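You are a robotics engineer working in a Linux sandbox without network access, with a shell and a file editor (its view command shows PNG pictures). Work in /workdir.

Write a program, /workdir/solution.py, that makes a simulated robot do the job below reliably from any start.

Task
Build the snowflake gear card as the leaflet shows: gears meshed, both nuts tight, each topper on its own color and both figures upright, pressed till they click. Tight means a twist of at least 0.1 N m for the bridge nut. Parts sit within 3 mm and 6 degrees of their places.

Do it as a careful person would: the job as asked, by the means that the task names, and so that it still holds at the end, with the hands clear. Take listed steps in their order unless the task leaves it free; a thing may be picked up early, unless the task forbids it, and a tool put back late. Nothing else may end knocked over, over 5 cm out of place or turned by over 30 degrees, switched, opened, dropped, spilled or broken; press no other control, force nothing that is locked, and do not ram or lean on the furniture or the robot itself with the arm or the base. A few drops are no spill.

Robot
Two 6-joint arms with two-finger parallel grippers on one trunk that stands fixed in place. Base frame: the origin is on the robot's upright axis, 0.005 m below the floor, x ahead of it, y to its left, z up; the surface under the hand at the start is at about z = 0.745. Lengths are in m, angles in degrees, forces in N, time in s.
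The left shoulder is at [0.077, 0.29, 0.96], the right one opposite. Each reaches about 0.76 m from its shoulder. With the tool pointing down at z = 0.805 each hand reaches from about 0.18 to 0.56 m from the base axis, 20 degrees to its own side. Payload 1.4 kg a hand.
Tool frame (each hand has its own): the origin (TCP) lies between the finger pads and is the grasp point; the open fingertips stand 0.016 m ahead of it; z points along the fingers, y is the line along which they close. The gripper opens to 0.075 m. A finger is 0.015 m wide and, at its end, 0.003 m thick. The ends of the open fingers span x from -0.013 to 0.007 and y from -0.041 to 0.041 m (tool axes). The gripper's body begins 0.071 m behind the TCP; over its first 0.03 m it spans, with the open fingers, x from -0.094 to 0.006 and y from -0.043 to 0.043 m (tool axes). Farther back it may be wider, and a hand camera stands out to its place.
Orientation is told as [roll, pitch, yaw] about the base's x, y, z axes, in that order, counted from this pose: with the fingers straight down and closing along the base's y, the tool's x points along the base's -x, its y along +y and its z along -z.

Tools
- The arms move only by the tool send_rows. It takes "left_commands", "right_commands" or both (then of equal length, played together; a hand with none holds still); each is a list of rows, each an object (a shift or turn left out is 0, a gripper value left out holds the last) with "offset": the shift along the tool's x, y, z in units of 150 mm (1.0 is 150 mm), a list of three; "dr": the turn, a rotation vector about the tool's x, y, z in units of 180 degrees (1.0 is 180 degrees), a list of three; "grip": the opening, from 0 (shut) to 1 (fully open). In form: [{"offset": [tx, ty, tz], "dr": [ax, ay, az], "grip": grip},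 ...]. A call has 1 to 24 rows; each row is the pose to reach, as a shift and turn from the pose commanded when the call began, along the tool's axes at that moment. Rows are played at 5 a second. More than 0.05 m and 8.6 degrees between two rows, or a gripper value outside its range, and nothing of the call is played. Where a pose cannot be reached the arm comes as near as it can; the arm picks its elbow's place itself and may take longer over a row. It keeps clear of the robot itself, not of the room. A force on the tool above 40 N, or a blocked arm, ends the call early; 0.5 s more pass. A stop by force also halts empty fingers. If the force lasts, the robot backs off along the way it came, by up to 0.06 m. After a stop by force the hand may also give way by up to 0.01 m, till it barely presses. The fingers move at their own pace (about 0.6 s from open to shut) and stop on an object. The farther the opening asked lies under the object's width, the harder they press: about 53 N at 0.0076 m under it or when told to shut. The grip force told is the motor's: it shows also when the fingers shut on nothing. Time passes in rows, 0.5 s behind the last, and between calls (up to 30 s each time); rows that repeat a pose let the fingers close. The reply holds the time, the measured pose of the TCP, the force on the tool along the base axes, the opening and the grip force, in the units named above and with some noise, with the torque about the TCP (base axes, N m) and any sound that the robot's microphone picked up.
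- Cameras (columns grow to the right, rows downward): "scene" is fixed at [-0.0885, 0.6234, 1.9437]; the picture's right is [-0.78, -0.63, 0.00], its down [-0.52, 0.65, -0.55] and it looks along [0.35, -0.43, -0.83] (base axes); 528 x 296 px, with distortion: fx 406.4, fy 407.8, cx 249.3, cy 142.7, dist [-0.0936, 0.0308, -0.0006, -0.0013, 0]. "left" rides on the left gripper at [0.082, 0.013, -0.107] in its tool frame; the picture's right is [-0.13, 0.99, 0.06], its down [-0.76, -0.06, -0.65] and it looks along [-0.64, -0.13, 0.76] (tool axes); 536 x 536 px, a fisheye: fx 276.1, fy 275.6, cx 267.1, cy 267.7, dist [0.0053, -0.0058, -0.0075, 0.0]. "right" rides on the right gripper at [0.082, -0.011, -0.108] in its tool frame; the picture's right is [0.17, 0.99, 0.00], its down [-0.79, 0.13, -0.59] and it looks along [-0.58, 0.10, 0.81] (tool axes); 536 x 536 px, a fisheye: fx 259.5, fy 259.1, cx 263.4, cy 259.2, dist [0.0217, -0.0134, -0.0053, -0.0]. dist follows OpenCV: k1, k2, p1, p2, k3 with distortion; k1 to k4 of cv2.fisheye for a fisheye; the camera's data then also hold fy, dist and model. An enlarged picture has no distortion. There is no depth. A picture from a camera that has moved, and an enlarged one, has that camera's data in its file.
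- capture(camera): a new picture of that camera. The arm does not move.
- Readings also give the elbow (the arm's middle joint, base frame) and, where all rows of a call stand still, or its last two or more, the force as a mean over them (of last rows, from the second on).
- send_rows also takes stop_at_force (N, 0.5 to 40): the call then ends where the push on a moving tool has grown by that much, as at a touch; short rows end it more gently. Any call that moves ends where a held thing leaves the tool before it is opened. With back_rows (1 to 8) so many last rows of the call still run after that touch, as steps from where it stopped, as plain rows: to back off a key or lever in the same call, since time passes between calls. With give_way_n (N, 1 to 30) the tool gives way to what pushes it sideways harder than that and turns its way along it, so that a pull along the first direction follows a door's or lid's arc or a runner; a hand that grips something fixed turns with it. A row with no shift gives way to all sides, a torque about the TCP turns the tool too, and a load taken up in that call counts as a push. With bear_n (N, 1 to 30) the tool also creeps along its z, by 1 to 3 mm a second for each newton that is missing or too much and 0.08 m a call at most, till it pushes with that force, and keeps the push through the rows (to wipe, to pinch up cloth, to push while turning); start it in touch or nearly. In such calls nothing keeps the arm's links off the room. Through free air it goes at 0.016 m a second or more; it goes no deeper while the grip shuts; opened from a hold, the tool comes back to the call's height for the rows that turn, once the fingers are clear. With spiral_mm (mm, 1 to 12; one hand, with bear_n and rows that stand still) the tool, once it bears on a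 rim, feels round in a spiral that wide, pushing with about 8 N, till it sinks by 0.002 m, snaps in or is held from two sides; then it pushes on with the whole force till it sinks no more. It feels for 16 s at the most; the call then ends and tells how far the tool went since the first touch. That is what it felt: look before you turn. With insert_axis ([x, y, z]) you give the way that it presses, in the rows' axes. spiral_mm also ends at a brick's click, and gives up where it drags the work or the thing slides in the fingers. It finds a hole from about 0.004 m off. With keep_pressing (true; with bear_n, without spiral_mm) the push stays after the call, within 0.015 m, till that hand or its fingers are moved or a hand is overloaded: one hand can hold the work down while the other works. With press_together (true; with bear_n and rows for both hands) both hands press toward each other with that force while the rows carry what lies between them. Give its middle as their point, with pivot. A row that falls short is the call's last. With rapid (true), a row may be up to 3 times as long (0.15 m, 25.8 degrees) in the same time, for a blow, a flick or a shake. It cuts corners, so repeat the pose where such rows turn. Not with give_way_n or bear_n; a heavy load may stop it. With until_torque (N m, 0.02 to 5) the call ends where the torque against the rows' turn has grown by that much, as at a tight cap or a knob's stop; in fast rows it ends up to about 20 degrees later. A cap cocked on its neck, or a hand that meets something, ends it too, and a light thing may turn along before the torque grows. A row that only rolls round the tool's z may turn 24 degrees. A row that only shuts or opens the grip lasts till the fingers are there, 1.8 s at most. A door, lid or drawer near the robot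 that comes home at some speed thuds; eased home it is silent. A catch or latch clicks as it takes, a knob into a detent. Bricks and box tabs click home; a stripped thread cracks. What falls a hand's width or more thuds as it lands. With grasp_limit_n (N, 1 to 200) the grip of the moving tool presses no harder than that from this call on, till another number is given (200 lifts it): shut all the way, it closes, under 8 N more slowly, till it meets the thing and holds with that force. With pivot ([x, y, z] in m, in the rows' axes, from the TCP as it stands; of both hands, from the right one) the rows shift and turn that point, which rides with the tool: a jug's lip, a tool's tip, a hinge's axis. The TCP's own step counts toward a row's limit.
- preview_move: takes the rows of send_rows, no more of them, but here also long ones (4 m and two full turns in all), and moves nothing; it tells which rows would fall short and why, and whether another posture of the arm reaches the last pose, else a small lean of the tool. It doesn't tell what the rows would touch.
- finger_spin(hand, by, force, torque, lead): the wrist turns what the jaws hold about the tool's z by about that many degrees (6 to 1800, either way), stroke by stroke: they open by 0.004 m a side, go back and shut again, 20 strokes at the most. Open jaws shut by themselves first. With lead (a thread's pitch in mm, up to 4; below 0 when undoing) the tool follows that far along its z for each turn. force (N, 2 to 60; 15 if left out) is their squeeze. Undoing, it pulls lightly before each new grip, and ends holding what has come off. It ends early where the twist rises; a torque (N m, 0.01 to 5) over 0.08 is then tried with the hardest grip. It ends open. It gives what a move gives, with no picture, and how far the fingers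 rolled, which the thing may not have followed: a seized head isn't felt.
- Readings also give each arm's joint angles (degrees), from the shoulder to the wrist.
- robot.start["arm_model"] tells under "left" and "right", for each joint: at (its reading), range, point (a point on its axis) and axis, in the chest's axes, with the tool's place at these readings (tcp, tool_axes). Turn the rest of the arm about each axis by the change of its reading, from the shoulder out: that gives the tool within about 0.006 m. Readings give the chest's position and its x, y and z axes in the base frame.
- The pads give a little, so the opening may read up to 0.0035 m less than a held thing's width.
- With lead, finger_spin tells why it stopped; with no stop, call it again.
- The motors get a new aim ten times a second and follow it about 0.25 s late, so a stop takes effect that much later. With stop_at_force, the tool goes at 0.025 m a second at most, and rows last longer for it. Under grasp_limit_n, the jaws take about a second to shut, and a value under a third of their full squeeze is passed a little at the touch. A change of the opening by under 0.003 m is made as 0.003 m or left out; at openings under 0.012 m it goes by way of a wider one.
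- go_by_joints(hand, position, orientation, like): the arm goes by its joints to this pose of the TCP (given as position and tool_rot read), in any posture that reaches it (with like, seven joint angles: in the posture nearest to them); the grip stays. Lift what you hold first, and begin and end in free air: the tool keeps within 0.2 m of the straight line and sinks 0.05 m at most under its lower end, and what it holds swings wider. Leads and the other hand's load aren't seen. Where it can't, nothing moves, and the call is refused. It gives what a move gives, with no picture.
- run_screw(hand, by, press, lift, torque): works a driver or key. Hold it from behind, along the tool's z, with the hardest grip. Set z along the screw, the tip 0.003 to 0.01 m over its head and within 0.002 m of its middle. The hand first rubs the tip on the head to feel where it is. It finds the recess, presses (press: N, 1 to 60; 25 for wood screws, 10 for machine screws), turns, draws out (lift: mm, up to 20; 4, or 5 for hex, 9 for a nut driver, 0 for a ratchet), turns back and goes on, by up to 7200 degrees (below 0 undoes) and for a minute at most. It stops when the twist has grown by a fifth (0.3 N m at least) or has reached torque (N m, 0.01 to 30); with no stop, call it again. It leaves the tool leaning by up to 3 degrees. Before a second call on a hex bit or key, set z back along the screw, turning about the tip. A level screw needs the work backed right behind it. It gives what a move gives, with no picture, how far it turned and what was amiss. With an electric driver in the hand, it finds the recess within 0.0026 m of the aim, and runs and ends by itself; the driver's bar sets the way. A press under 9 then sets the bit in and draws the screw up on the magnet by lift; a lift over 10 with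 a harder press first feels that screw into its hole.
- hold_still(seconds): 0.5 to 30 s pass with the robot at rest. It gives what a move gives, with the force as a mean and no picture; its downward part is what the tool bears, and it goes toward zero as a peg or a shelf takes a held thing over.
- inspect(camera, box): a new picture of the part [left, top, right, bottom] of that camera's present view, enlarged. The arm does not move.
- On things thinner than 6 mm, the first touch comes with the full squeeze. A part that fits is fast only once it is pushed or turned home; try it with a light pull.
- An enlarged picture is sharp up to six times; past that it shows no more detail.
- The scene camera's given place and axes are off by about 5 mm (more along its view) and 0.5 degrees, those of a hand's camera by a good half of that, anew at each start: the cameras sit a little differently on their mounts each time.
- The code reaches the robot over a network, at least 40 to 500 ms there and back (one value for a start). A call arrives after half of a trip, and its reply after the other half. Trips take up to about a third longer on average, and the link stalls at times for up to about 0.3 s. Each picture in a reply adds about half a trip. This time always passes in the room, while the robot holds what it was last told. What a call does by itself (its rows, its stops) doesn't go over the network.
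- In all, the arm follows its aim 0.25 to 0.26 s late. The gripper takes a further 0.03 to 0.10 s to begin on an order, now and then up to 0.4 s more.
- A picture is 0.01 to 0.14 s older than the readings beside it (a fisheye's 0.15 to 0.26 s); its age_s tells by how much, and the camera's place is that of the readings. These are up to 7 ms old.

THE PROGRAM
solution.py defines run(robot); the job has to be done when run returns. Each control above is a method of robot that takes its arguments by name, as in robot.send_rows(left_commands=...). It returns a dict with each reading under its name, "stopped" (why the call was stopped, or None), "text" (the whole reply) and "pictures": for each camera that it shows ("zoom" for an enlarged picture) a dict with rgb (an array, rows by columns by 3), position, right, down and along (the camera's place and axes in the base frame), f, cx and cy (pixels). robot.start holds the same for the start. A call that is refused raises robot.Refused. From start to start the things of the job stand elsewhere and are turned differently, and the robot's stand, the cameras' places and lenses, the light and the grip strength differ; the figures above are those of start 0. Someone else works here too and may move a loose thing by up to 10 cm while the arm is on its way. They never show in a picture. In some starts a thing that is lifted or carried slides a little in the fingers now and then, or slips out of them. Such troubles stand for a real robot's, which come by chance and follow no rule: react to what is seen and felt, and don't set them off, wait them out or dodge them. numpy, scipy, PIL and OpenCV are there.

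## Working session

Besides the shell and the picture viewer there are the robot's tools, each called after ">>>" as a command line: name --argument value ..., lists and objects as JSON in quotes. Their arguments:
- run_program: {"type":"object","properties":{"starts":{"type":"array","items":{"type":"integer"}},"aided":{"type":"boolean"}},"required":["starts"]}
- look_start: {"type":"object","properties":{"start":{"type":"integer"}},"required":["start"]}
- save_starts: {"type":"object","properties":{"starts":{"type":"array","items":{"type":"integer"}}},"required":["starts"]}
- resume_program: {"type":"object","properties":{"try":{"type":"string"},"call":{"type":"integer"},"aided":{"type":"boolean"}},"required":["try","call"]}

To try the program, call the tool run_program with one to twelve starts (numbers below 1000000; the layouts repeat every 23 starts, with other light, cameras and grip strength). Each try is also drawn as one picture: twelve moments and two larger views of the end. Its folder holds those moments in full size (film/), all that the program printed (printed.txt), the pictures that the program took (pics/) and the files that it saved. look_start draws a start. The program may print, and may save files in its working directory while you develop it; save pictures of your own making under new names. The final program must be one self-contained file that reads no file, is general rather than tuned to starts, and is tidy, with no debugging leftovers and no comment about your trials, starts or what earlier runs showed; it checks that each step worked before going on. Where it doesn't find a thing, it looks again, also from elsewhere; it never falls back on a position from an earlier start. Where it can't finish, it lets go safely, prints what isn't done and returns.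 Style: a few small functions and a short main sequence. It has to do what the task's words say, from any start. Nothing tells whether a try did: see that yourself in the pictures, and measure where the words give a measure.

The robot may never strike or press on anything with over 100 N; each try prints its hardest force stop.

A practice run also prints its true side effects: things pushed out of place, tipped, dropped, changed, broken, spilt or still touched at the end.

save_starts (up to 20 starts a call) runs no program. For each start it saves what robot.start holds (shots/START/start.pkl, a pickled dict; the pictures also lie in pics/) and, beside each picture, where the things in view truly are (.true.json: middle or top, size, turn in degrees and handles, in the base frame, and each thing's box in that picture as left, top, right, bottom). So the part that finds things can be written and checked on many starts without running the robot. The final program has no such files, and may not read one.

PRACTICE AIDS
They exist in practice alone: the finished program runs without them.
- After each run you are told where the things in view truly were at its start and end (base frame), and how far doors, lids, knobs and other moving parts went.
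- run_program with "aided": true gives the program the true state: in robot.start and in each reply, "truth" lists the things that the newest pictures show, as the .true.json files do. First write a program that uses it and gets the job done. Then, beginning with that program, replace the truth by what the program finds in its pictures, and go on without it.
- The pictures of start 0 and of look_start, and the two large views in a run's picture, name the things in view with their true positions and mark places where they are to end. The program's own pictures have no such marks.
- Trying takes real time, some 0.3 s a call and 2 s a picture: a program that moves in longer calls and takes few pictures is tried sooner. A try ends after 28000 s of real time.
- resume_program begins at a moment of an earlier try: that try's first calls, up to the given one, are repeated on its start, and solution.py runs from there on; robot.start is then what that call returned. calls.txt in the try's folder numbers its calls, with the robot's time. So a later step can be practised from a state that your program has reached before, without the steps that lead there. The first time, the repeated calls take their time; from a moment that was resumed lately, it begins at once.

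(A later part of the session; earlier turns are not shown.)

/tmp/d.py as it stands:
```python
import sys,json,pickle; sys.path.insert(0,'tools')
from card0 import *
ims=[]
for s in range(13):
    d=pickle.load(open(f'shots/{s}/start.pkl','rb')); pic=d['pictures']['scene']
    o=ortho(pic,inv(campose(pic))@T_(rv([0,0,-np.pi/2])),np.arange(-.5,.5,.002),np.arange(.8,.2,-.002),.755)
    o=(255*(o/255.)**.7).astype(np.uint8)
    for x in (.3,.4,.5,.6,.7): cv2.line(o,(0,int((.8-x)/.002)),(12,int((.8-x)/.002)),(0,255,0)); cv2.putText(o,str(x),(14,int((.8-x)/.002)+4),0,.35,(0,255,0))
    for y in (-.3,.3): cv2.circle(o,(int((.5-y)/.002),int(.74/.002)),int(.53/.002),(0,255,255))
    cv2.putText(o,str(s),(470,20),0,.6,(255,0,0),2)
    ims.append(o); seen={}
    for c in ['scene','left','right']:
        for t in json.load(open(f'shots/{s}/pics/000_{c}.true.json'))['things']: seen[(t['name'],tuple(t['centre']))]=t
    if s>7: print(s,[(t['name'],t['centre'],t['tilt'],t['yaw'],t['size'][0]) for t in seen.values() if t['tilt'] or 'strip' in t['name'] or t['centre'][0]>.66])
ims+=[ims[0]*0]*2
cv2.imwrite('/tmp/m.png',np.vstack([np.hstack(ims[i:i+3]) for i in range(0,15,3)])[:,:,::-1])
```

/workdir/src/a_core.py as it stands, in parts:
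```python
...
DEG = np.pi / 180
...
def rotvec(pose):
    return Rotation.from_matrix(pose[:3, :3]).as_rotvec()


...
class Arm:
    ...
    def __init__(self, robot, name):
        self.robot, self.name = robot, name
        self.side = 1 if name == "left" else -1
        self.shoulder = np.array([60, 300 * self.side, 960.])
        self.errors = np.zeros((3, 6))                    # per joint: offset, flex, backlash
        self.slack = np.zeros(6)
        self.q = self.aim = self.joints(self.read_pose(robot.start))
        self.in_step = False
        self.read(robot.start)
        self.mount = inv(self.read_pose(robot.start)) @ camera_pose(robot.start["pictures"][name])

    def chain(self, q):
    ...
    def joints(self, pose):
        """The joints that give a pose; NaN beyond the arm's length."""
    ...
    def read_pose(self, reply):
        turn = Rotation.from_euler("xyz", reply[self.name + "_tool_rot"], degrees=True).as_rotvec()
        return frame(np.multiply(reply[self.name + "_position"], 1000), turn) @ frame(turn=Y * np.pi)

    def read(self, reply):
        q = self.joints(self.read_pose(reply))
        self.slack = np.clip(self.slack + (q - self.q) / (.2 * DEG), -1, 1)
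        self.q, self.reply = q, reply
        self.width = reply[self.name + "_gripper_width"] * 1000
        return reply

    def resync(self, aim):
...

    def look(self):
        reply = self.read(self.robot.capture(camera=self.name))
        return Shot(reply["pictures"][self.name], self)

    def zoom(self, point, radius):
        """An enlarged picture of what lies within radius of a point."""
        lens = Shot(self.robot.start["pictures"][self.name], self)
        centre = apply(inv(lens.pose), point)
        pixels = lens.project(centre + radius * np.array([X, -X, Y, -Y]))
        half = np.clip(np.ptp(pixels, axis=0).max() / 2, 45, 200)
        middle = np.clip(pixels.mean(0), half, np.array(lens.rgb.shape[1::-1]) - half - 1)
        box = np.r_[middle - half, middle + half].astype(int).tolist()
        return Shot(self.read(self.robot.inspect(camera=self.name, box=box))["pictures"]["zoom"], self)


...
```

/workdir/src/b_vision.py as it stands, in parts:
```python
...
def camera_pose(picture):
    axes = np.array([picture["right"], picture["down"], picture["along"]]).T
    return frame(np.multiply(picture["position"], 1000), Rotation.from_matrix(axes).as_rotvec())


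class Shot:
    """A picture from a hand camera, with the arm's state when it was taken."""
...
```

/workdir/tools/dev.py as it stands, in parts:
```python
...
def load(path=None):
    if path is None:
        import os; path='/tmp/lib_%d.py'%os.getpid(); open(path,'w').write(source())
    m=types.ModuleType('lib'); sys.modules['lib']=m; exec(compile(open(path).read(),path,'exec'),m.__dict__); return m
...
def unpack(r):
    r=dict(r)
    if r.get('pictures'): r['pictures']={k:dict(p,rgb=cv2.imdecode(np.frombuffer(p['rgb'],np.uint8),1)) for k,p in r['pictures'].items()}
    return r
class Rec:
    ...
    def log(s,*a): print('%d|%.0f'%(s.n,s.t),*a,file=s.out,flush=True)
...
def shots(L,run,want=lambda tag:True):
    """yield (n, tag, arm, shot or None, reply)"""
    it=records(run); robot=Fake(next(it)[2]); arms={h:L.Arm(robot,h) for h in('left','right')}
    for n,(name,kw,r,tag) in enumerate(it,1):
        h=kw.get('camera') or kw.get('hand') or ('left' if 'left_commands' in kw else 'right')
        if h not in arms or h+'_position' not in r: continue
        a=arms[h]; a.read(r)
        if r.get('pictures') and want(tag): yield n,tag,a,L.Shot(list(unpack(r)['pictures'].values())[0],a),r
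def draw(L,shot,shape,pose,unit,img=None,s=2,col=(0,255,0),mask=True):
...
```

>>> run_program --starts '[0,1,2,3,4,5,6,7,8,9,10,11]' --aided true

```text
start 0: the program crashed; ended at 4 s after 4 calls; force stops 0; side effects: none; picture: runs/010_start0/film.png
truly, at the start (base frame, m): red gear middle [0.393, 0.148, 0.764], turned 86.0 degrees; green gear middle [0.304, 0.402, 0.764], turned 102.0 degrees; yellow gear middle [0.456, 0.251, 0.764], turned 113.0 degrees; blue gear middle [0.593, 0.381, 0.764], turned 57.0 degrees; pink gear middle [0.535, 0.237, 0.764], turned 17.0 degrees; teal gear middle [0.435, 0.361, 0.764], turned -36.0 degrees; steel spacer middle [0.416, 0.417, 0.751], turned -76.0 degrees; steel spacer middle [0.462, -0.218, 0.757], turned -163.0 degrees; white bridge strip middle [0.342, -0.079, 0.761], turned -84.0 degrees; red snowflake topper middle [0.424, -0.196, 0.763], turned -26.0 degrees; green snowflake topper middle [0.6, 0.055, 0.757], turned -173.0 degrees; yellow snowflake topper middle [0.362, 0.095, 0.757], turned -108.0 degrees; blue snowflake topper middle [0.535, -0.215, 0.757], turned 169.0 degrees; pink snowflake topper middle [0.588, -0.033, 0.757], turned 84.0 degrees; teal snowflake topper middle [0.601, -0.239, 0.757], turned -85.0 degrees; bridge nut middle [0.416, -0.253, 0.757], turned -5.0 degrees
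truly, at the end (base frame, m): red gear middle [0.393, 0.148, 0.764], turned 86.0 degrees; green gear middle [0.304, 0.402, 0.764], turned 102.0 degrees; yellow gear middle [0.456, 0.251, 0.764], turned 113.0 degrees; blue gear middle [0.593, 0.381, 0.764], turned 57.0 degrees; pink gear middle [0.535, 0.237, 0.764], turned 17.0 degrees; teal gear middle [0.435, 0.361, 0.764], turned -36.0 degrees; steel spacer middle [0.416, 0.417, 0.751], turned -76.0 degrees; steel spacer middle [0.462, -0.218, 0.757], turned -163.0 degrees; white bridge strip middle [0.342, -0.079, 0.761], turned -84.0 degrees; red snowflake topper middle [0.424, -0.196, 0.763], turned -26.0 degrees; green snowflake topper middle [0.6, 0.055, 0.757], turned -173.0 degrees; yellow snowflake topper middle [0.362, 0.095, 0.757], turned -108.0 degrees; blue snowflake topper middle [0.535, -0.215, 0.757], turned 169.0 degrees; pink snowflake topper middle [0.588, -0.033, 0.757], turned 84.0 degrees; teal snowflake topper middle [0.601, -0.239, 0.757], turned -85.0 degrees; bridge nut middle [0.416, -0.253, 0.757], turned -5.0 degrees
Traceback (most recent call last):
  File "solution.py", line 15, in run
    R.tag=('survey',n); a.swing(hp(p,h*D,l*D)); shot=a.look()
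                                                     ~~~~~~^^
  File "/tmp/lib_1901.py", line 197, in look
    reply = self.read(self.robot.capture(camera=self.name))
  File "/tmp/lib_1901.py", line 139, in read
    q = self.joints(self.read_pose(reply))
                    ~~~~~~~~~~~~~~^^^^^^^
  File "/tmp/lib_1901.py", line 135, in read_pose
    turn = Rotation.from_euler("xyz", reply[self.name + "_tool_rot"], degrees=True).as_rotvec()
                                      ~~~~~^^^^^^^^^^^^^^^^^^^^^^^^^
KeyError: 'left_tool_rot'

start 1: the program crashed; ended at 5 s after 4 calls; force stops 0; side effects: none; picture: runs/010_start1/film.png
truly, at the start (base frame, m): red gear middle [0.262, 0.05, 0.755], turned 82.0 degrees; green gear middle [0.579, 0.308, 0.755], turned -68.0 degrees; yellow gear middle [0.309, 0.191, 0.755], turned 65.0 degrees; blue gear middle [0.514, 0.27, 0.755], turned 107.0 degrees; pink gear middle [0.58, 0.258, 0.755], turned -64.0 degrees; teal gear middle [0.434, 0.311, 0.755], turned 51.0 degrees; steel spacer middle [0.349, 0.264, 0.749], turned -113.0 degrees; steel spacer middle [0.351, -0.206, 0.749], turned -90.0 degrees; white bridge strip middle [0.259, -0.193, 0.745], turned 92.0 degrees; red snowflake topper middle [0.486, -0.2, 0.754], turned 57.0 degrees; green snowflake topper middle [0.57, -0.128, 0.748], turned -74.0 degrees; yellow snowflake topper middle [0.572, -0.28, 0.748], turned -95.0 degrees; blue snowflake topper middle [0.524, -0.281, 0.748], turned 17.0 degrees; pink snowflake topper middle [0.463, -0.308, 0.748], turned -158.0 degrees; teal snowflake topper middle [0.586, -0.214, 0.748], turned 51.0 degrees; bridge nut middle [0.323, 0.023, 0.749], turned 77.0 degrees
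truly, at the end (base frame, m): red gear middle [0.262, 0.05, 0.755], turned 82.0 degrees; green gear middle [0.579, 0.308, 0.755], turned -68.0 degrees; yellow gear middle [0.309, 0.191, 0.755], turned 65.0 degrees; blue gear middle [0.514, 0.27, 0.755], turned 107.0 degrees; pink gear middle [0.58, 0.258, 0.755], turned -64.0 degrees; teal gear middle [0.434, 0.311, 0.755], turned 51.0 degrees; steel spacer middle [0.349, 0.264, 0.749], turned -113.0 degrees; steel spacer middle [0.351, -0.206, 0.749], turned -90.0 degrees; white bridge strip middle [0.259, -0.193, 0.745], turned 92.0 degrees; red snowflake topper middle [0.486, -0.2, 0.754], turned 57.0 degrees; green snowflake topper middle [0.57, -0.128, 0.748], turned -74.0 degrees; yellow snowflake topper middle [0.572, -0.28, 0.748], turned -95.0 degrees; blue snowflake topper middle [0.524, -0.281, 0.748], turned 17.0 degrees; pink snowflake topper middle [0.463, -0.308, 0.748], turned -158.0 degrees; teal snowflake topper middle [0.586, -0.214, 0.748], turned 51.0 degrees; bridge nut middle [0.323, 0.023, 0.749], turned 77.0 degrees
Traceback (most recent call last):
  File "solution.py", line 15, in run
    R.tag=('survey',n); a.swing(hp(p,h*D,l*D)); shot=a.look()
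                                                     ~~~~~~^^
  File "/tmp/lib_1821.py", line 197, in look
    reply = self.read(self.robot.capture(camera=self.name))
  File "/tmp/lib_1821.py", line 139, in read
    q = self.joints(self.read_pose(reply))
                    ~~~~~~~~~~~~~~^^^^^^^
  File "/tmp/lib_1821.py", line 135, in read_pose
    turn = Rotation.from_euler("xyz", reply[self.name + "_tool_rot"], degrees=True).as_rotvec()
                                      ~~~~~^^^^^^^^^^^^^^^^^^^^^^^^^
KeyError: 'left_tool_rot'

start 2: the program crashed; ended at 5 s after 4 calls; force stops 0; side effects: none; picture: runs/010_start2/film.png
truly, at the start (base frame, m): red gear middle [0.451, 0.15, 0.765], turned 33.0 degrees; green gear middle [0.508, 0.347, 0.763], turned -106.0 degrees; yellow gear middle [0.417, 0.29, 0.765], turned 10.0 degrees; blue gear middle [0.516, 0.213, 0.765], turned 125.0 degrees; pink gear middle [0.601, 0.3, 0.765], turned 154.0 degrees; teal gear middle [0.315, 0.268, 0.765], turned -15.0 degrees; steel spacer middle [0.367, 0.053, 0.759], turned -89.0 degrees; steel spacer middle [0.534, -0.296, 0.759], turned -133.0 degrees; white bridge strip middle [0.4, -0.203, 0.762], turned -89.0 degrees; red snowflake topper middle [0.556, -0.185, 0.764], turned 156.0 degrees; green snowflake topper middle [0.635, 0.021, 0.759], turned -118.0 degrees; yellow snowflake topper middle [0.647, -0.249, 0.759], turned -79.0 degrees; blue snowflake topper middle [0.699, -0.308, 0.753], turned 167.0 degrees; pink snowflake topper middle [0.371, -0.366, 0.759], turned 170.0 degrees; teal snowflake topper middle [0.637, -0.297, 0.759], turned -137.0 degrees; bridge nut middle [0.561, -0.336, 0.759], turned -58.0 degrees
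truly, at the end (base frame, m): red gear middle [0.451, 0.15, 0.765], turned 33.0 degrees; green gear middle [0.508, 0.347, 0.763], turned -106.0 degrees; yellow gear middle [0.417, 0.29, 0.765], turned 10.0 degrees; blue gear middle [0.516, 0.213, 0.765], turned 125.0 degrees; pink gear middle [0.601, 0.3, 0.765], turned 154.0 degrees; teal gear middle [0.315, 0.268, 0.765], turned -15.0 degrees; steel spacer middle [0.367, 0.053, 0.759], turned -89.0 degrees; steel spacer middle [0.534, -0.296, 0.759], turned -133.0 degrees; white bridge strip middle [0.4, -0.203, 0.762], turned -89.0 degrees; red snowflake topper middle [0.556, -0.185, 0.764], turned 156.0 degrees; green snowflake topper middle [0.635, 0.021, 0.759], turned -118.0 degrees; yellow snowflake topper middle [0.647, -0.249, 0.759], turned -79.0 degrees; blue snowflake topper middle [0.699, -0.308, 0.753], turned 167.0 degrees; pink snowflake topper middle [0.371, -0.366, 0.759], turned 170.0 degrees; teal snowflake topper middle [0.637, -0.297, 0.759], turned -137.0 degrees; bridge nut middle [0.561, -0.336, 0.759], turned -58.0 degrees
Traceback (most recent call last):
  File "solution.py", line 15, in run
    R.tag=('survey',n); a.swing(hp(p,h*D,l*D)); shot=a.look()
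                                                     ~~~~~~^^
  File "/tmp/lib_1981.py", line 197, in look
    reply = self.read(self.robot.capture(camera=self.name))
  File "/tmp/lib_1981.py", line 139, in read
    q = self.joints(self.read_pose(reply))
                    ~~~~~~~~~~~~~~^^^^^^^
  File "/tmp/lib_1981.py", line 135, in read_pose
    turn = Rotation.from_euler("xyz", reply[self.name + "_tool_rot"], degrees=True).as_rotvec()
                                      ~~~~~^^^^^^^^^^^^^^^^^^^^^^^^^
KeyError: 'left_tool_rot'

start 3: the program crashed; ended at 6 s after 4 calls; force stops 0; side effects: none; picture: runs/010_start3/film.png
truly, at the start (base frame, m): red gear middle [0.441, 0.217, 0.759], turned 9.0 degrees; green gear middle [0.496, 0.302, 0.759], turned -83.0 degrees; yellow gear middle [0.324, 0.017, 0.757], turned -87.0 degrees; blue gear middle [0.591, 0.303, 0.759], turned 26.0 degrees; pink gear middle [0.624, 0.189, 0.759], turned -70.0 degrees; teal gear middle [0.406, 0.319, 0.759], turned -58.0 degrees; steel spacer middle [0.337, 0.309, 0.752], turned -34.0 degrees; steel spacer middle [0.428, -0.272, 0.752], turned -27.0 degrees; white bridge strip middle [0.389, -0.011, 0.757], turned 98.0 degrees; red snowflake topper middle [0.451, -0.039, 0.758], turned -167.0 degrees; green snowflake topper middle [0.681, -0.095, 0.752], turned -160.0 degrees; yellow snowflake topper middle [0.579, -0.219, 0.752], turned 108.0 degrees; blue snowflake topper middle [0.368, -0.246, 0.752], turned -149.0 degrees; pink snowflake topper middle [0.607, -0.297, 0.752], turned 57.0 degrees; teal snowflake topper middle [0.724, -0.289, 0.746], turned -173.0 degrees; bridge nut middle [0.473, -0.319, 0.752], turned -171.0 degrees
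truly, at the end (base frame, m): red gear middle [0.441, 0.217, 0.759], turned 9.0 degrees; green gear middle [0.496, 0.302, 0.759], turned -83.0 degrees; yellow gear middle [0.324, 0.017, 0.757], turned -87.0 degrees; blue gear middle [0.591, 0.303, 0.759], turned 26.0 degrees; pink gear middle [0.624, 0.189, 0.759], turned -70.0 degrees; teal gear middle [0.406, 0.319, 0.759], turned -58.0 degrees; steel spacer middle [0.337, 0.309, 0.752], turned -34.0 degrees; steel spacer middle [0.428, -0.272, 0.752], turned -27.0 degrees; white bridge strip middle [0.389, -0.011, 0.757], turned 98.0 degrees; red snowflake topper middle [0.451, -0.039, 0.758], turned -167.0 degrees; green snowflake topper middle [0.681, -0.095, 0.752], turned -160.0 degrees; yellow snowflake topper middle [0.579, -0.219, 0.752], turned 108.0 degrees; blue snowflake topper middle [0.368, -0.246, 0.752], turned -149.0 degrees; pink snowflake topper middle [0.607, -0.297, 0.752], turned 57.0 degrees; teal snowflake topper middle [0.724, -0.289, 0.746], turned -173.0 degrees; bridge nut middle [0.473, -0.319, 0.752], turned -171.0 degrees
Traceback (most recent call last):
  File "solution.py", line 15, in run
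    R.tag=('survey',n); a.swing(hp(p,h*D,l*D)); shot=a.look()
                                                     ~~~~~~^^
  File "/tmp/lib_1998.py", line 197, in look
    reply = self.read(self.robot.capture(camera=self.name))
  File "/tmp/lib_1998.py", line 139, in read
    q = self.joints(self.read_pose(reply))
                    ~~~~~~~~~~~~~~^^^^^^^
  File "/tmp/lib_1998.py", line 135, in read_pose
    turn = Rotation.from_euler("xyz", reply[self.name + "_tool_rot"], degrees=True).as_rotvec()
                                      ~~~~~^^^^^^^^^^^^^^^^^^^^^^^^^
KeyError: 'left_tool_rot'

start 4: the program crashed; ended at 5 s after 4 calls; force stops 0; side effects: none; picture: runs/010_start4/film.png
truly, at the start (base frame, m): red gear middle [0.311, 0.322, 0.759], turned 178.0 degrees; green gear middle [0.368, 0.354, 0.757], turned -163.0 degrees; yellow gear middle [0.486, 0.318, 0.759], turned 68.0 degrees; blue gear middle [0.566, 0.219, 0.759], turned 60.0 degrees; pink gear middle [0.724, 0.319, 0.753], turned 169.0 degrees; teal gear middle [0.438, 0.342, 0.758], turned 175.0 degrees; steel spacer middle [0.446, 0.247, 0.753], turned -89.0 degrees; steel spacer middle [0.371, -0.367, 0.747], turned -122.0 degrees; white bridge strip middle [0.343, -0.003, 0.759], turned 71.0 degrees; red snowflake topper middle [0.451, -0.274, 0.758], turned 42.0 degrees; green snowflake topper middle [0.378, -0.28, 0.753], turned 11.0 degrees; yellow snowflake topper middle [0.684, -0.226, 0.747], turned 178.0 degrees; blue snowflake topper middle [0.587, -0.304, 0.753], turned -74.0 degrees; pink snowflake topper middle [0.595, -0.222, 0.753], turned 89.0 degrees; teal snowflake topper middle [0.536, -0.314, 0.753], turned -139.0 degrees; bridge nut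 middle [0.471, -0.186, 0.753], turned -29.0 degrees
truly, at the end (base frame, m): red gear middle [0.311, 0.322, 0.759], turned 178.0 degrees; green gear middle [0.368, 0.354, 0.757], turned -163.0 degrees; yellow gear middle [0.486, 0.318, 0.759], turned 68.0 degrees; blue gear middle [0.566, 0.219, 0.759], turned 60.0 degrees; pink gear middle [0.724, 0.319, 0.753], turned 169.0 degrees; teal gear middle [0.438, 0.342, 0.758], turned 175.0 degrees; steel spacer middle [0.446, 0.247, 0.753], turned -89.0 degrees; steel spacer middle [0.371, -0.367, 0.747], turned -122.0 degrees; white bridge strip middle [0.343, -0.003, 0.759], turned 71.0 degrees; red snowflake topper middle [0.451, -0.274, 0.758], turned 42.0 degrees; green snowflake topper middle [0.378, -0.28, 0.753], turned 11.0 degrees; yellow snowflake topper middle [0.684, -0.226, 0.747], turned 178.0 degrees; blue snowflake topper middle [0.587, -0.304, 0.753], turned -74.0 degrees; pink snowflake topper middle [0.595, -0.222, 0.753], turned 89.0 degrees; teal snowflake topper middle [0.536, -0.314, 0.753], turned -139.0 degrees; bridge nut middle [0.471, -0.186, 0.753], turned -29.0 degrees
Traceback (most recent call last):
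  File "solution.py", line 15, in run
    R.tag=('survey',n); a.swing(hp(p,h*D,l*D)); shot=a.look()
                                                     ~~~~~~^^
  File "/tmp/lib_1917.py", line 197, in look
    reply = self.read(self.robot.capture(camera=self.name))
  File "/tmp/lib_1917.py", line 139, in read
    q = self.joints(self.read_pose(reply))
                    ~~~~~~~~~~~~~~^^^^^^^
  File "/tmp/lib_1917.py", line 135, in read_pose
    turn = Rotation.from_euler("xyz", reply[self.name + "_tool_rot"], degrees=True).as_rotvec()
                                      ~~~~~^^^^^^^^^^^^^^^^^^^^^^^^^
KeyError: 'left_tool_rot'

start 5: the program crashed; ended at 5 s after 4 calls; force stops 0; side effects: none; picture: runs/010_start5/film.png
truly, at the start (base frame, m): red gear middle [0.467, 0.252, 0.752], turned 40.0 degrees; green gear middle [0.332, 0.338, 0.752], turned 102.0 degrees; yellow gear middle [0.57, 0.355, 0.75], turned 130.0 degrees; blue gear middle [0.531, 0.197, 0.752], turned -82.0 degrees; pink gear middle [0.596, 0.04, 0.752], turned 80.0 degrees; teal gear middle [0.333, 0.215, 0.752], turned -17.0 degrees; steel spacer middle [0.383, 0.049, 0.745], turned 95.0 degrees; steel spacer middle [0.303, -0.137, 0.745], turned 153.0 degrees; white bridge strip middle [0.334, -0.109, 0.75], turned -88.0 degrees; red snowflake topper middle [0.35, -0.327, 0.751], turned -7.0 degrees; green snowflake topper middle [0.544, -0.187, 0.745], turned 69.0 degrees; yellow snowflake topper middle [0.641, -0.349, 0.74], turned -139.0 degrees; blue snowflake topper middle [0.548, -0.228, 0.745], turned 36.0 degrees; pink snowflake topper middle [0.406, -0.357, 0.745], turned -100.0 degrees; teal snowflake topper middle [0.711, -0.287, 0.74], turned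 146.0 degrees; bridge nut middle [0.293, -0.202, 0.745], turned 67.0 degrees
truly, at the end (base frame, m): red gear middle [0.467, 0.252, 0.752], turned 40.0 degrees; green gear middle [0.332, 0.338, 0.752], turned 102.0 degrees; yellow gear middle [0.57, 0.355, 0.75], turned 130.0 degrees; blue gear middle [0.531, 0.197, 0.752], turned -82.0 degrees; pink gear middle [0.596, 0.04, 0.752], turned 80.0 degrees; teal gear middle [0.333, 0.215, 0.752], turned -17.0 degrees; steel spacer middle [0.383, 0.049, 0.745], turned 95.0 degrees; steel spacer middle [0.303, -0.137, 0.745], turned 153.0 degrees; white bridge strip middle [0.334, -0.109, 0.75], turned -88.0 degrees; red snowflake topper middle [0.35, -0.327, 0.751], turned -7.0 degrees; green snowflake topper middle [0.544, -0.187, 0.745], turned 69.0 degrees; yellow snowflake topper middle [0.641, -0.349, 0.74], turned -139.0 degrees; blue snowflake topper middle [0.548, -0.228, 0.745], turned 36.0 degrees; pink snowflake topper middle [0.406, -0.357, 0.745], turned -100.0 degrees; teal snowflake topper middle [0.711, -0.287, 0.74], turned 146.0 degrees; bridge nut middle [0.293, -0.202, 0.745], turned 67.0 degrees
Traceback (most recent call last):
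  File "solution.py", line 15, in run
    R.tag=('survey',n); a.swing(hp(p,h*D,l*D)); shot=a.look()
                                                     ~~~~~~^^
  File "/tmp/lib_1833.py", line 197, in look
    reply = self.read(self.robot.capture(camera=self.name))
  File "/tmp/lib_1833.py", line 139, in read
    q = self.joints(self.read_pose(reply))
                    ~~~~~~~~~~~~~~^^^^^^^
  File "/tmp/lib_1833.py", line 135, in read_pose
    turn = Rotation.from_euler("xyz", reply[self.name + "_tool_rot"], degrees=True).as_rotvec()
                                      ~~~~~^^^^^^^^^^^^^^^^^^^^^^^^^
KeyError: 'left_tool_rot'

start 6: the program crashed; ended at 4 s after 4 calls; force stops 0; side effects: none; picture: runs/010_start6/film.png
truly, at the start (base frame, m): red gear middle [0.349, -0.061, 0.764], turned 148.0 degrees; green gear middle [0.325, 0.248, 0.764], turned -174.0 degrees; yellow gear middle [0.394, 0.265, 0.764], turned 58.0 degrees; blue gear middle [0.587, 0.323, 0.764], turned -179.0 degrees; pink gear middle [0.629, 0.209, 0.764], turned 42.0 degrees; teal gear middle [0.495, 0.336, 0.764], turned 149.0 degrees; steel spacer middle [0.332, 0.316, 0.757], turned -89.0 degrees; steel spacer middle [0.54, -0.342, 0.755], turned 99.0 degrees; white bridge strip middle [0.398, 0.009, 0.763], turned -79.0 degrees; red snowflake topper middle [0.338, -0.119, 0.757], turned 25.0 degrees; green snowflake topper middle [0.635, 0.109, 0.757], turned 144.0 degrees; yellow snowflake topper middle [0.61, -0.192, 0.757], turned 81.0 degrees; blue snowflake topper middle [0.369, -0.269, 0.757], turned 155.0 degrees; pink snowflake topper middle [0.641, -0.228, 0.757], turned -150.0 degrees; teal snowflake topper middle [0.65, -0.128, 0.757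], turned -160.0 degrees; bridge nut middle [0.344, -0.197, 0.753], turned -166.0 degrees
truly, at the end (base frame, m): red gear middle [0.349, -0.061, 0.764], turned 148.0 degrees; green gear middle [0.325, 0.248, 0.764], turned -174.0 degrees; yellow gear middle [0.394, 0.265, 0.764], turned 58.0 degrees; blue gear middle [0.587, 0.323, 0.764], turned -179.0 degrees; pink gear middle [0.629, 0.209, 0.764], turned 42.0 degrees; teal gear middle [0.495, 0.336, 0.764], turned 149.0 degrees; steel spacer middle [0.332, 0.316, 0.757], turned -89.0 degrees; steel spacer middle [0.54, -0.342, 0.755], turned 99.0 degrees; white bridge strip middle [0.398, 0.009, 0.763], turned -79.0 degrees; red snowflake topper middle [0.338, -0.119, 0.757], turned 25.0 degrees; green snowflake topper middle [0.635, 0.109, 0.757], turned 144.0 degrees; yellow snowflake topper middle [0.61, -0.192, 0.757], turned 81.0 degrees; blue snowflake topper middle [0.369, -0.269, 0.757], turned 155.0 degrees; pink snowflake topper middle [0.641, -0.228, 0.757], turned -150.0 degrees; teal snowflake topper middle [0.65, -0.128, 0.757], turned -160.0 degrees; bridge nut middle [0.344, -0.197, 0.753], turned -166.0 degrees
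Traceback (most recent call last):
  File "solution.py", line 15, in run
    R.tag=('survey',n); a.swing(hp(p,h*D,l*D)); shot=a.look()
                                                     ~~~~~~^^
  File "/tmp/lib_1992.py", line 197, in look
    reply = self.read(self.robot.capture(camera=self.name))
  File "/tmp/lib_1992.py", line 139, in read
    q = self.joints(self.read_pose(reply))
                    ~~~~~~~~~~~~~~^^^^^^^
  File "/tmp/lib_1992.py", line 135, in read_pose
    turn = Rotation.from_euler("xyz", reply[self.name + "_tool_rot"], degrees=True).as_rotvec()
                                      ~~~~~^^^^^^^^^^^^^^^^^^^^^^^^^
KeyError: 'left_tool_rot'

start 7: the program crashed; ended at 5 s after 4 calls; force stops 0; side effects: none; picture: runs/010_start7/film.png
truly, at the start (base frame, m): red gear middle [0.616, 0.434, 0.761], turned 149.0 degrees; green gear middle [0.436, 0.25, 0.763], turned 4.0 degrees; yellow gear middle [0.311, 0.091, 0.763], turned -174.0 degrees; blue gear middle [0.703, 0.369, 0.758], turned 138.0 degrees; pink gear middle [0.514, 0.278, 0.763], turned -72.0 degrees; teal gear middle [0.484, 0.383, 0.763], turned 116.0 degrees; steel spacer middle [0.287, 0.417, 0.751], turned -123.0 degrees; steel spacer middle [0.302, -0.166, 0.757], turned -147.0 degrees; white bridge strip middle [0.402, -0.228, 0.761], turned -3.0 degrees; red snowflake topper middle [0.384, 0.047, 0.762], turned -33.0 degrees; green snowflake topper middle [0.592, -0.085, 0.757], turned 31.0 degrees; yellow snowflake topper middle [0.343, -0.114, 0.757], turned 76.0 degrees; blue snowflake topper middle [0.528, -0.276, 0.757], turned 141.0 degrees; pink snowflake topper middle [0.58, -0.173, 0.757], turned 62.0 degrees; teal snowflake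 topper middle [0.605, 0.033, 0.757], turned 137.0 degrees; bridge nut middle [0.396, 0.097, 0.757], turned 139.0 degrees
truly, at the end (base frame, m): red gear middle [0.616, 0.434, 0.761], turned 149.0 degrees; green gear middle [0.436, 0.25, 0.763], turned 4.0 degrees; yellow gear middle [0.311, 0.091, 0.763], turned -174.0 degrees; blue gear middle [0.703, 0.369, 0.758], turned 138.0 degrees; pink gear middle [0.514, 0.278, 0.763], turned -72.0 degrees; teal gear middle [0.484, 0.383, 0.763], turned 116.0 degrees; steel spacer middle [0.287, 0.417, 0.751], turned -123.0 degrees; steel spacer middle [0.302, -0.166, 0.757], turned -147.0 degrees; white bridge strip middle [0.402, -0.228, 0.761], turned -3.0 degrees; red snowflake topper middle [0.384, 0.047, 0.762], turned -33.0 degrees; green snowflake topper middle [0.592, -0.085, 0.757], turned 31.0 degrees; yellow snowflake topper middle [0.343, -0.114, 0.757], turned 76.0 degrees; blue snowflake topper middle [0.528, -0.276, 0.757], turned 141.0 degrees; pink snowflake topper middle [0.58, -0.173, 0.757], turned 62.0 degrees; teal snowflake topper middle [0.605, 0.033, 0.757], turned 137.0 degrees; bridge nut middle [0.396, 0.097, 0.757], turned 139.0 degrees
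Traceback (most recent call last):
  File "solution.py", line 15, in run
    R.tag=('survey',n); a.swing(hp(p,h*D,l*D)); shot=a.look()
                                                     ~~~~~~^^
  File "/tmp/lib_1837.py", line 197, in look
    reply = self.read(self.robot.capture(camera=self.name))
  File "/tmp/lib_1837.py", line 139, in read
    q = self.joints(self.read_pose(reply))
                    ~~~~~~~~~~~~~~^^^^^^^
  File "/tmp/lib_1837.py", line 135, in read_pose
    turn = Rotation.from_euler("xyz", reply[self.name + "_tool_rot"], degrees=True).as_rotvec()
                                      ~~~~~^^^^^^^^^^^^^^^^^^^^^^^^^
KeyError: 'left_tool_rot'

start 8: the program crashed; ended at 5 s after 4 calls; force stops 0; side effects: none; picture: runs/010_start8/film.png
truly, at the start (base frame, m): red gear middle [0.226, 0.255, 0.752], turned -58.0 degrees; green gear middle [0.353, 0.274, 0.752], turned 83.0 degrees; yellow gear middle [0.455, 0.394, 0.752], turned -125.0 degrees; blue gear middle [0.507, 0.325, 0.752], turned -72.0 degrees; pink gear middle [0.484, 0.251, 0.752], turned 30.0 degrees; teal gear middle [0.214, 0.142, 0.752], turned -83.0 degrees; steel spacer middle [0.41, 0.331, 0.746], turned 52.0 degrees; steel spacer middle [0.309, -0.014, 0.746], turned -92.0 degrees; white bridge strip middle [0.267, 0.063, 0.752], turned 89.0 degrees; red snowflake topper middle [0.317, 0.055, 0.751], turned 26.0 degrees; green snowflake topper middle [0.584, -0.211, 0.74], turned -121.0 degrees; yellow snowflake topper middle [0.512, -0.156, 0.746], turned -113.0 degrees; blue snowflake topper middle [0.504, -0.197, 0.746], turned 78.0 degrees; pink snowflake topper middle [0.332, -0.231, 0.746], turned -159.0 degrees; teal snowflake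 topper middle [0.491, -0.265, 0.746], turned -65.0 degrees; bridge nut middle [0.337, -0.174, 0.746], turned -126.0 degrees
truly, at the end (base frame, m): red gear middle [0.226, 0.255, 0.752], turned -58.0 degrees; green gear middle [0.353, 0.274, 0.752], turned 83.0 degrees; yellow gear middle [0.455, 0.394, 0.752], turned -125.0 degrees; blue gear middle [0.507, 0.325, 0.752], turned -72.0 degrees; pink gear middle [0.484, 0.251, 0.752], turned 30.0 degrees; teal gear middle [0.214, 0.142, 0.752], turned -83.0 degrees; steel spacer middle [0.41, 0.331, 0.746], turned 52.0 degrees; steel spacer middle [0.309, -0.014, 0.746], turned -92.0 degrees; white bridge strip middle [0.267, 0.063, 0.752], turned 89.0 degrees; red snowflake topper middle [0.317, 0.055, 0.751], turned 26.0 degrees; green snowflake topper middle [0.584, -0.211, 0.74], turned -121.0 degrees; yellow snowflake topper middle [0.512, -0.156, 0.746], turned -113.0 degrees; blue snowflake topper middle [0.504, -0.197, 0.746], turned 78.0 degrees; pink snowflake topper middle [0.332, -0.231, 0.746], turned -159.0 degrees; teal snowflake topper middle [0.491, -0.265, 0.746], turned -65.0 degrees; bridge nut middle [0.337, -0.174, 0.746], turned -126.0 degrees
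Traceback (most recent call last):
  File "solution.py", line 15, in run
    R.tag=('survey',n); a.swing(hp(p,h*D,l*D)); shot=a.look()
                                                     ~~~~~~^^
  File "/tmp/lib_1812.py", line 197, in look
    reply = self.read(self.robot.capture(camera=self.name))
  File "/tmp/lib_1812.py", line 139, in read
    q = self.joints(self.read_pose(reply))
                    ~~~~~~~~~~~~~~^^^^^^^
  File "/tmp/lib_1812.py", line 135, in read_pose
    turn = Rotation.from_euler("xyz", reply[self.name + "_tool_rot"], degrees=True).as_rotvec()
                                      ~~~~~^^^^^^^^^^^^^^^^^^^^^^^^^
KeyError: 'left_tool_rot'

start 9: the program crashed; ended at 6 s after 4 calls; force stops 0; side effects: none; picture: runs/010_start9/film.png
truly, at the start (base frame, m): red gear middle [0.423, 0.323, 0.754], turned -112.0 degrees; green gear middle [0.483, 0.257, 0.754], turned 46.0 degrees; yellow gear middle [0.484, 0.187, 0.754], turned -104.0 degrees; blue gear middle [0.6, 0.323, 0.754], turned 82.0 degrees; pink gear middle [0.566, 0.181, 0.754], turned -104.0 degrees; teal gear middle [0.471, 0.36, 0.754], turned 4.0 degrees; steel spacer middle [0.39, 0.099, 0.748], turned -83.0 degrees; steel spacer middle [0.445, -0.214, 0.748], turned 114.0 degrees; white bridge strip middle [0.318, 0.179, 0.751], turned 98.0 degrees; red snowflake topper middle [0.348, -0.299, 0.753], turned -12.0 degrees; green snowflake topper middle [0.566, -0.186, 0.748], turned -72.0 degrees; yellow snowflake topper middle [0.492, -0.28, 0.748], turned 157.0 degrees; blue snowflake topper middle [0.578, -0.133, 0.748], turned 167.0 degrees; pink snowflake topper middle [0.434, -0.314, 0.748], turned -142.0 degrees; teal snowflake topper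 middle [0.572, -0.288, 0.748], turned 56.0 degrees; bridge nut middle [0.349, -0.109, 0.748], turned 83.0 degrees
truly, at the end (base frame, m): red gear middle [0.423, 0.323, 0.754], turned -112.0 degrees; green gear middle [0.483, 0.257, 0.754], turned 46.0 degrees; yellow gear middle [0.484, 0.187, 0.754], turned -104.0 degrees; blue gear middle [0.6, 0.323, 0.754], turned 82.0 degrees; pink gear middle [0.566, 0.181, 0.754], turned -104.0 degrees; teal gear middle [0.471, 0.36, 0.754], turned 4.0 degrees; steel spacer middle [0.39, 0.099, 0.748], turned -83.0 degrees; steel spacer middle [0.445, -0.214, 0.748], turned 114.0 degrees; white bridge strip middle [0.318, 0.179, 0.751], turned 98.0 degrees; red snowflake topper middle [0.348, -0.299, 0.753], turned -12.0 degrees; green snowflake topper middle [0.566, -0.186, 0.748], turned -72.0 degrees; yellow snowflake topper middle [0.492, -0.28, 0.748], turned 157.0 degrees; blue snowflake topper middle [0.578, -0.133, 0.748], turned 167.0 degrees; pink snowflake topper middle [0.434, -0.314, 0.748], turned -142.0 degrees; teal snowflake topper middle [0.572, -0.288, 0.748], turned 56.0 degrees; bridge nut middle [0.349, -0.109, 0.748], turned 83.0 degrees
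Traceback (most recent call last):
  File "solution.py", line 15, in run
    R.tag=('survey',n); a.swing(hp(p,h*D,l*D)); shot=a.look()
                                                     ~~~~~~^^
  File "/tmp/lib_1973.py", line 197, in look
    reply = self.read(self.robot.capture(camera=self.name))
  File "/tmp/lib_1973.py", line 139, in read
    q = self.joints(self.read_pose(reply))
                    ~~~~~~~~~~~~~~^^^^^^^
  File "/tmp/lib_1973.py", line 135, in read_pose
    turn = Rotation.from_euler("xyz", reply[self.name + "_tool_rot"], degrees=True).as_rotvec()
                                      ~~~~~^^^^^^^^^^^^^^^^^^^^^^^^^
KeyError: 'left_tool_rot'

start 10: the program crashed; ended at 5 s after 4 calls; force stops 0; side effects: none; picture: runs/010_start10/film.png
truly, at the start (base frame, m): red gear middle [0.477, 0.322, 0.756], turned -9.0 degrees; green gear middle [0.595, 0.276, 0.756], turned 168.0 degrees; yellow gear middle [0.37, 0.044, 0.756], turned -7.0 degrees; blue gear middle [0.459, 0.165, 0.756], turned 69.0 degrees; pink gear middle [0.732, 0.261, 0.751], turned 18.0 degrees; teal gear middle [0.555, 0.165, 0.756], turned 22.0 degrees; steel spacer middle [0.467, 0.228, 0.75], turned 88.0 degrees; steel spacer middle [0.478, -0.219, 0.75], turned -168.0 degrees; white bridge strip middle [0.32, -0.055, 0.748], turned 88.0 degrees; red snowflake topper middle [0.426, -0.37, 0.755], turned -171.0 degrees; green snowflake topper middle [0.641, -0.151, 0.75], turned -8.0 degrees; yellow snowflake topper middle [0.656, 0.063, 0.75], turned 131.0 degrees; blue snowflake topper middle [0.59, -0.34, 0.75], turned 1.0 degrees; pink snowflake topper middle [0.34, -0.147, 0.748], turned 34.0 degrees; teal snowflake topper middle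 [0.635, -0.228, 0.75], turned -114.0 degrees; bridge nut middle [0.406, -0.162, 0.75], turned 46.0 degrees
truly, at the end (base frame, m): red gear middle [0.477, 0.322, 0.756], turned -9.0 degrees; green gear middle [0.595, 0.276, 0.756], turned 168.0 degrees; yellow gear middle [0.37, 0.044, 0.756], turned -7.0 degrees; blue gear middle [0.459, 0.165, 0.756], turned 69.0 degrees; pink gear middle [0.732, 0.261, 0.751], turned 18.0 degrees; teal gear middle [0.555, 0.165, 0.756], turned 22.0 degrees; steel spacer middle [0.467, 0.228, 0.75], turned 88.0 degrees; steel spacer middle [0.478, -0.219, 0.75], turned -168.0 degrees; white bridge strip middle [0.32, -0.055, 0.748], turned 88.0 degrees; red snowflake topper middle [0.426, -0.37, 0.755], turned -171.0 degrees; green snowflake topper middle [0.641, -0.151, 0.75], turned -8.0 degrees; yellow snowflake topper middle [0.656, 0.063, 0.75], turned 131.0 degrees; blue snowflake topper middle [0.59, -0.34, 0.75], turned 1.0 degrees; pink snowflake topper middle [0.34, -0.147, 0.748], turned 34.0 degrees; teal snowflake topper middle [0.635, -0.228, 0.75], turned -114.0 degrees; bridge nut middle [0.406, -0.162, 0.75], turned 46.0 degrees
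Traceback (most recent call last):
  File "solution.py", line 15, in run
    R.tag=('survey',n); a.swing(hp(p,h*D,l*D)); shot=a.look()
                                                     ~~~~~~^^
  File "/tmp/lib_1909.py", line 197, in look
    reply = self.read(self.robot.capture(camera=self.name))
  File "/tmp/lib_1909.py", line 139, in read
    q = self.joints(self.read_pose(reply))
                    ~~~~~~~~~~~~~~^^^^^^^
  File "/tmp/lib_1909.py", line 135, in read_pose
    turn = Rotation.from_euler("xyz", reply[self.name + "_tool_rot"], degrees=True).as_rotvec()
                                      ~~~~~^^^^^^^^^^^^^^^^^^^^^^^^^
KeyError: 'left_tool_rot'

start 11: the program crashed; ended at 6 s after 4 calls; force stops 0; side effects: none; picture: runs/010_start11/film.png
truly, at the start (base frame, m): red gear middle [0.444, 0.279, 0.767], turned -111.0 degrees; green gear middle [0.581, 0.319, 0.767], turned 105.0 degrees; yellow gear middle [0.321, 0.36, 0.767], turned 142.0 degrees; blue gear middle [0.452, 0.342, 0.767], turned 165.0 degrees; pink gear middle [0.519, 0.219, 0.767], turned 37.0 degrees; teal gear middle [0.364, 0.26, 0.767], turned -111.0 degrees; steel spacer middle [0.23, 0.223, 0.761], turned -177.0 degrees; steel spacer middle [0.185, -0.221, 0.761], turned -146.0 degrees; white bridge strip middle [0.219, -0.039, 0.767], turned 81.0 degrees; red snowflake topper middle [0.315, -0.03, 0.766], turned -19.0 degrees; green snowflake topper middle [0.348, -0.221, 0.761], turned -4.0 degrees; yellow snowflake topper middle [0.507, -0.201, 0.761], turned 120.0 degrees; blue snowflake topper middle [0.506, -0.248, 0.761], turned 56.0 degrees; pink snowflake topper middle [0.441, -0.275, 0.761], turned 16.0 degrees; teal snowflake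 topper middle [0.503, -0.082, 0.761], turned -19.0 degrees; bridge nut middle [0.457, -0.332, 0.755], turned 37.0 degrees
truly, at the end (base frame, m): red gear middle [0.444, 0.279, 0.767], turned -111.0 degrees; green gear middle [0.581, 0.319, 0.767], turned 105.0 degrees; yellow gear middle [0.321, 0.36, 0.767], turned 142.0 degrees; blue gear middle [0.452, 0.342, 0.767], turned 165.0 degrees; pink gear middle [0.519, 0.219, 0.767], turned 37.0 degrees; teal gear middle [0.364, 0.26, 0.767], turned -111.0 degrees; steel spacer middle [0.23, 0.223, 0.761], turned -177.0 degrees; steel spacer middle [0.185, -0.221, 0.761], turned -146.0 degrees; white bridge strip middle [0.219, -0.039, 0.767], turned 81.0 degrees; red snowflake topper middle [0.315, -0.03, 0.766], turned -19.0 degrees; green snowflake topper middle [0.348, -0.221, 0.761], turned -4.0 degrees; yellow snowflake topper middle [0.507, -0.201, 0.761], turned 120.0 degrees; blue snowflake topper middle [0.506, -0.248, 0.761], turned 56.0 degrees; pink snowflake topper middle [0.441, -0.275, 0.761], turned 16.0 degrees; teal snowflake topper middle [0.503, -0.082, 0.761], turned -19.0 degrees; bridge nut middle [0.457, -0.332, 0.755], turned 37.0 degrees
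Traceback (most recent call last):
  File "solution.py", line 15, in run
    R.tag=('survey',n); a.swing(hp(p,h*D,l*D)); shot=a.look()
                                                     ~~~~~~^^
  File "/tmp/lib_1893.py", line 197, in look
    reply = self.read(self.robot.capture(camera=self.name))
  File "/tmp/lib_1893.py", line 139, in read
    q = self.joints(self.read_pose(reply))
                    ~~~~~~~~~~~~~~^^^^^^^
  File "/tmp/lib_1893.py", line 135, in read_pose
    turn = Rotation.from_euler("xyz", reply[self.name + "_tool_rot"], degrees=True).as_rotvec()
                                      ~~~~~^^^^^^^^^^^^^^^^^^^^^^^^^
KeyError: 'left_tool_rot'
```

```bash
cd /workdir && rm -rf runs/010_* && python3 - <<'E'
import sys; sys.path.insert(0,'tools')
from dev import *
L=load(); inv=np.linalg.inv
for s in (0,1):
  D=pickle.load(open(f'runs/005_start{s}/log.pkl','rb'))
  class R: start=D['start']
  for h in('left','right'):
    a=L.Arm(R,h); M=[inv(a.read_pose(e['r']))@L.camera_pose(e['pic']) for e in D['log'] if 'pic' in e and e['h']==h]
    v=np.array([np.r_[m[:3,3],L.rotvec(inv(a.mount)@m)/L.DEG] for m in M]); print(a.mount[:3,3],v.mean(0),v.std(0))
E
```

```text
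[  80.82   12.38 -107.33] [  80.98   12.14 -107.25    0.02   -0.01   -0.03] [0.17 0.21 0.2  0.04 0.04 0.02]
[  81.15   -9.42 -107.73] [  81.04   -9.37 -107.85    0.05   -0.04   -0.03] [0.22 0.2  0.18 0.04 0.04 0.03]
[  85.26    1.61 -108.75] [  85.32    1.65 -108.87    0.04    0.02   -0.04] [0.17 0.19 0.2  0.04 0.04 0.03]
[  78.68   -3.18 -109.49] [  78.68   -3.21 -109.34   -0.     -0.01    0.04] [0.21 0.25 0.18 0.03 0.03 0.03]
```

```bash
cd /workdir && python3 - <<'E'
import re
p='src/a_core.py'; s=open(p).read()
s=s.replace('''        self.mount = inv(self.read_pose(robot.start)) @ camera_pose(robot.start["pictures"][name])
''','''        self.mount = self.told_mount = inv(self.read_pose(robot.start)) @ camera_pose(robot.start["pictures"][name])
''')
s=s.replace('''    def read(self, reply):
        q = self.joints(self.read_pose(reply))
        self.slack = np.clip(self.slack + (q - self.q) / (.2 * DEG), -1, 1)
        self.q, self.reply = q, reply
        self.width = reply[self.name + "_gripper_width"] * 1000
        return reply
''','''    def note(self, pose):
        q = self.joints(pose)
        self.q, self.slack = q, np.clip(self.slack + (q - self.q) / (.2 * DEG), -1, 1)

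    def read(self, reply):
        self.note(self.read_pose(reply))
        self.reply, self.width = reply, reply[self.name + "_gripper_width"] * 1000
        return reply
''')
s=s.replace('''    def look(self):
        reply = self.read(self.robot.capture(camera=self.name))
        return Shot(reply["pictures"][self.name], self)
''','''    def shot(self, picture):
        self.note(camera_pose(picture) @ inv(self.told_mount))
        return Shot(picture, self)

    def look(self):
        return self.shot(self.robot.capture(camera=self.name)["pictures"][self.name])
''')
s=s.replace('''Shot(self.read(self.robot.inspect(camera=self.name, box=box))["pictures"]["zoom"], self)''','''self.shot(self.robot.inspect(camera=self.name, box=box)["pictures"]["zoom"])''')
open(p,'w').write(s)
p='tools/dev.py'; s=open(p).read()
s=s.replace('''        if h not in arms or h+'_position' not in r: continue
        a=arms[h]; a.read(r)
        if r.get('pictures') and want(tag): yield n,tag,a,L.Shot(list(unpack(r)['pictures'].values())[0],a),r''','''        if h not in arms: continue
        a=arms[h]
        if h+'_position' in r: a.read(r)
        if r.get('pictures') and want(tag): yield n,tag,a,a.shot(list(unpack(r)['pictures'].values())[0]),r''')
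open(p,'w').write(s)
E
```

```text
(no output)
```

>>> run_program --starts '[0]' --aided true

```text
start 0: the program ran to its end; ended at 167 s after 149 calls; force stops 0; side effects: none; picture: runs/011_start0/film.png
truly, at the start (base frame, m): red gear middle [0.393, 0.148, 0.764], turned 86.0 degrees; green gear middle [0.304, 0.402, 0.764], turned 102.0 degrees; yellow gear middle [0.456, 0.251, 0.764], turned 113.0 degrees; blue gear middle [0.593, 0.381, 0.764], turned 57.0 degrees; pink gear middle [0.535, 0.237, 0.764], turned 17.0 degrees; teal gear middle [0.435, 0.361, 0.764], turned -36.0 degrees; steel spacer middle [0.416, 0.417, 0.751], turned -76.0 degrees; steel spacer middle [0.462, -0.218, 0.757], turned -163.0 degrees; white bridge strip middle [0.342, -0.079, 0.761], turned -84.0 degrees; red snowflake topper middle [0.424, -0.196, 0.763], turned -26.0 degrees; green snowflake topper middle [0.6, 0.055, 0.757], turned -173.0 degrees; yellow snowflake topper middle [0.362, 0.095, 0.757], turned -108.0 degrees; blue snowflake topper middle [0.535, -0.215, 0.757], turned 169.0 degrees; pink snowflake topper middle [0.588, -0.033, 0.757], turned 84.0 degrees; teal snowflake topper middle [0.601, -0.239, 0.757], turned -85.0 degrees; bridge nut middle [0.416, -0.253, 0.757], turned -5.0 degrees
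truly, at the end (base frame, m): red gear middle [0.393, 0.148, 0.764], turned 86.0 degrees; green gear middle [0.304, 0.402, 0.764], turned 102.0 degrees; yellow gear middle [0.456, 0.251, 0.764], turned 113.0 degrees; blue gear middle [0.593, 0.381, 0.764], turned 57.0 degrees; pink gear middle [0.535, 0.237, 0.764], turned 17.0 degrees; teal gear middle [0.435, 0.361, 0.764], turned -36.0 degrees; steel spacer middle [0.416, 0.417, 0.751], turned -76.0 degrees; steel spacer middle [0.462, -0.218, 0.757], turned -163.0 degrees; white bridge strip middle [0.342, -0.079, 0.761], turned -84.0 degrees; red snowflake topper middle [0.424, -0.196, 0.763], turned -26.0 degrees; green snowflake topper middle [0.6, 0.055, 0.757], turned -173.0 degrees; yellow snowflake topper middle [0.362, 0.095, 0.757], turned -108.0 degrees; blue snowflake topper middle [0.535, -0.215, 0.757], turned 169.0 degrees; pink snowflake topper middle [0.588, -0.033, 0.757], turned 84.0 degrees; teal snowflake topper middle [0.601, -0.239, 0.757], turned -85.0 degrees; bridge nut middle [0.416, -0.253, 0.757], turned -5.0 degrees
```

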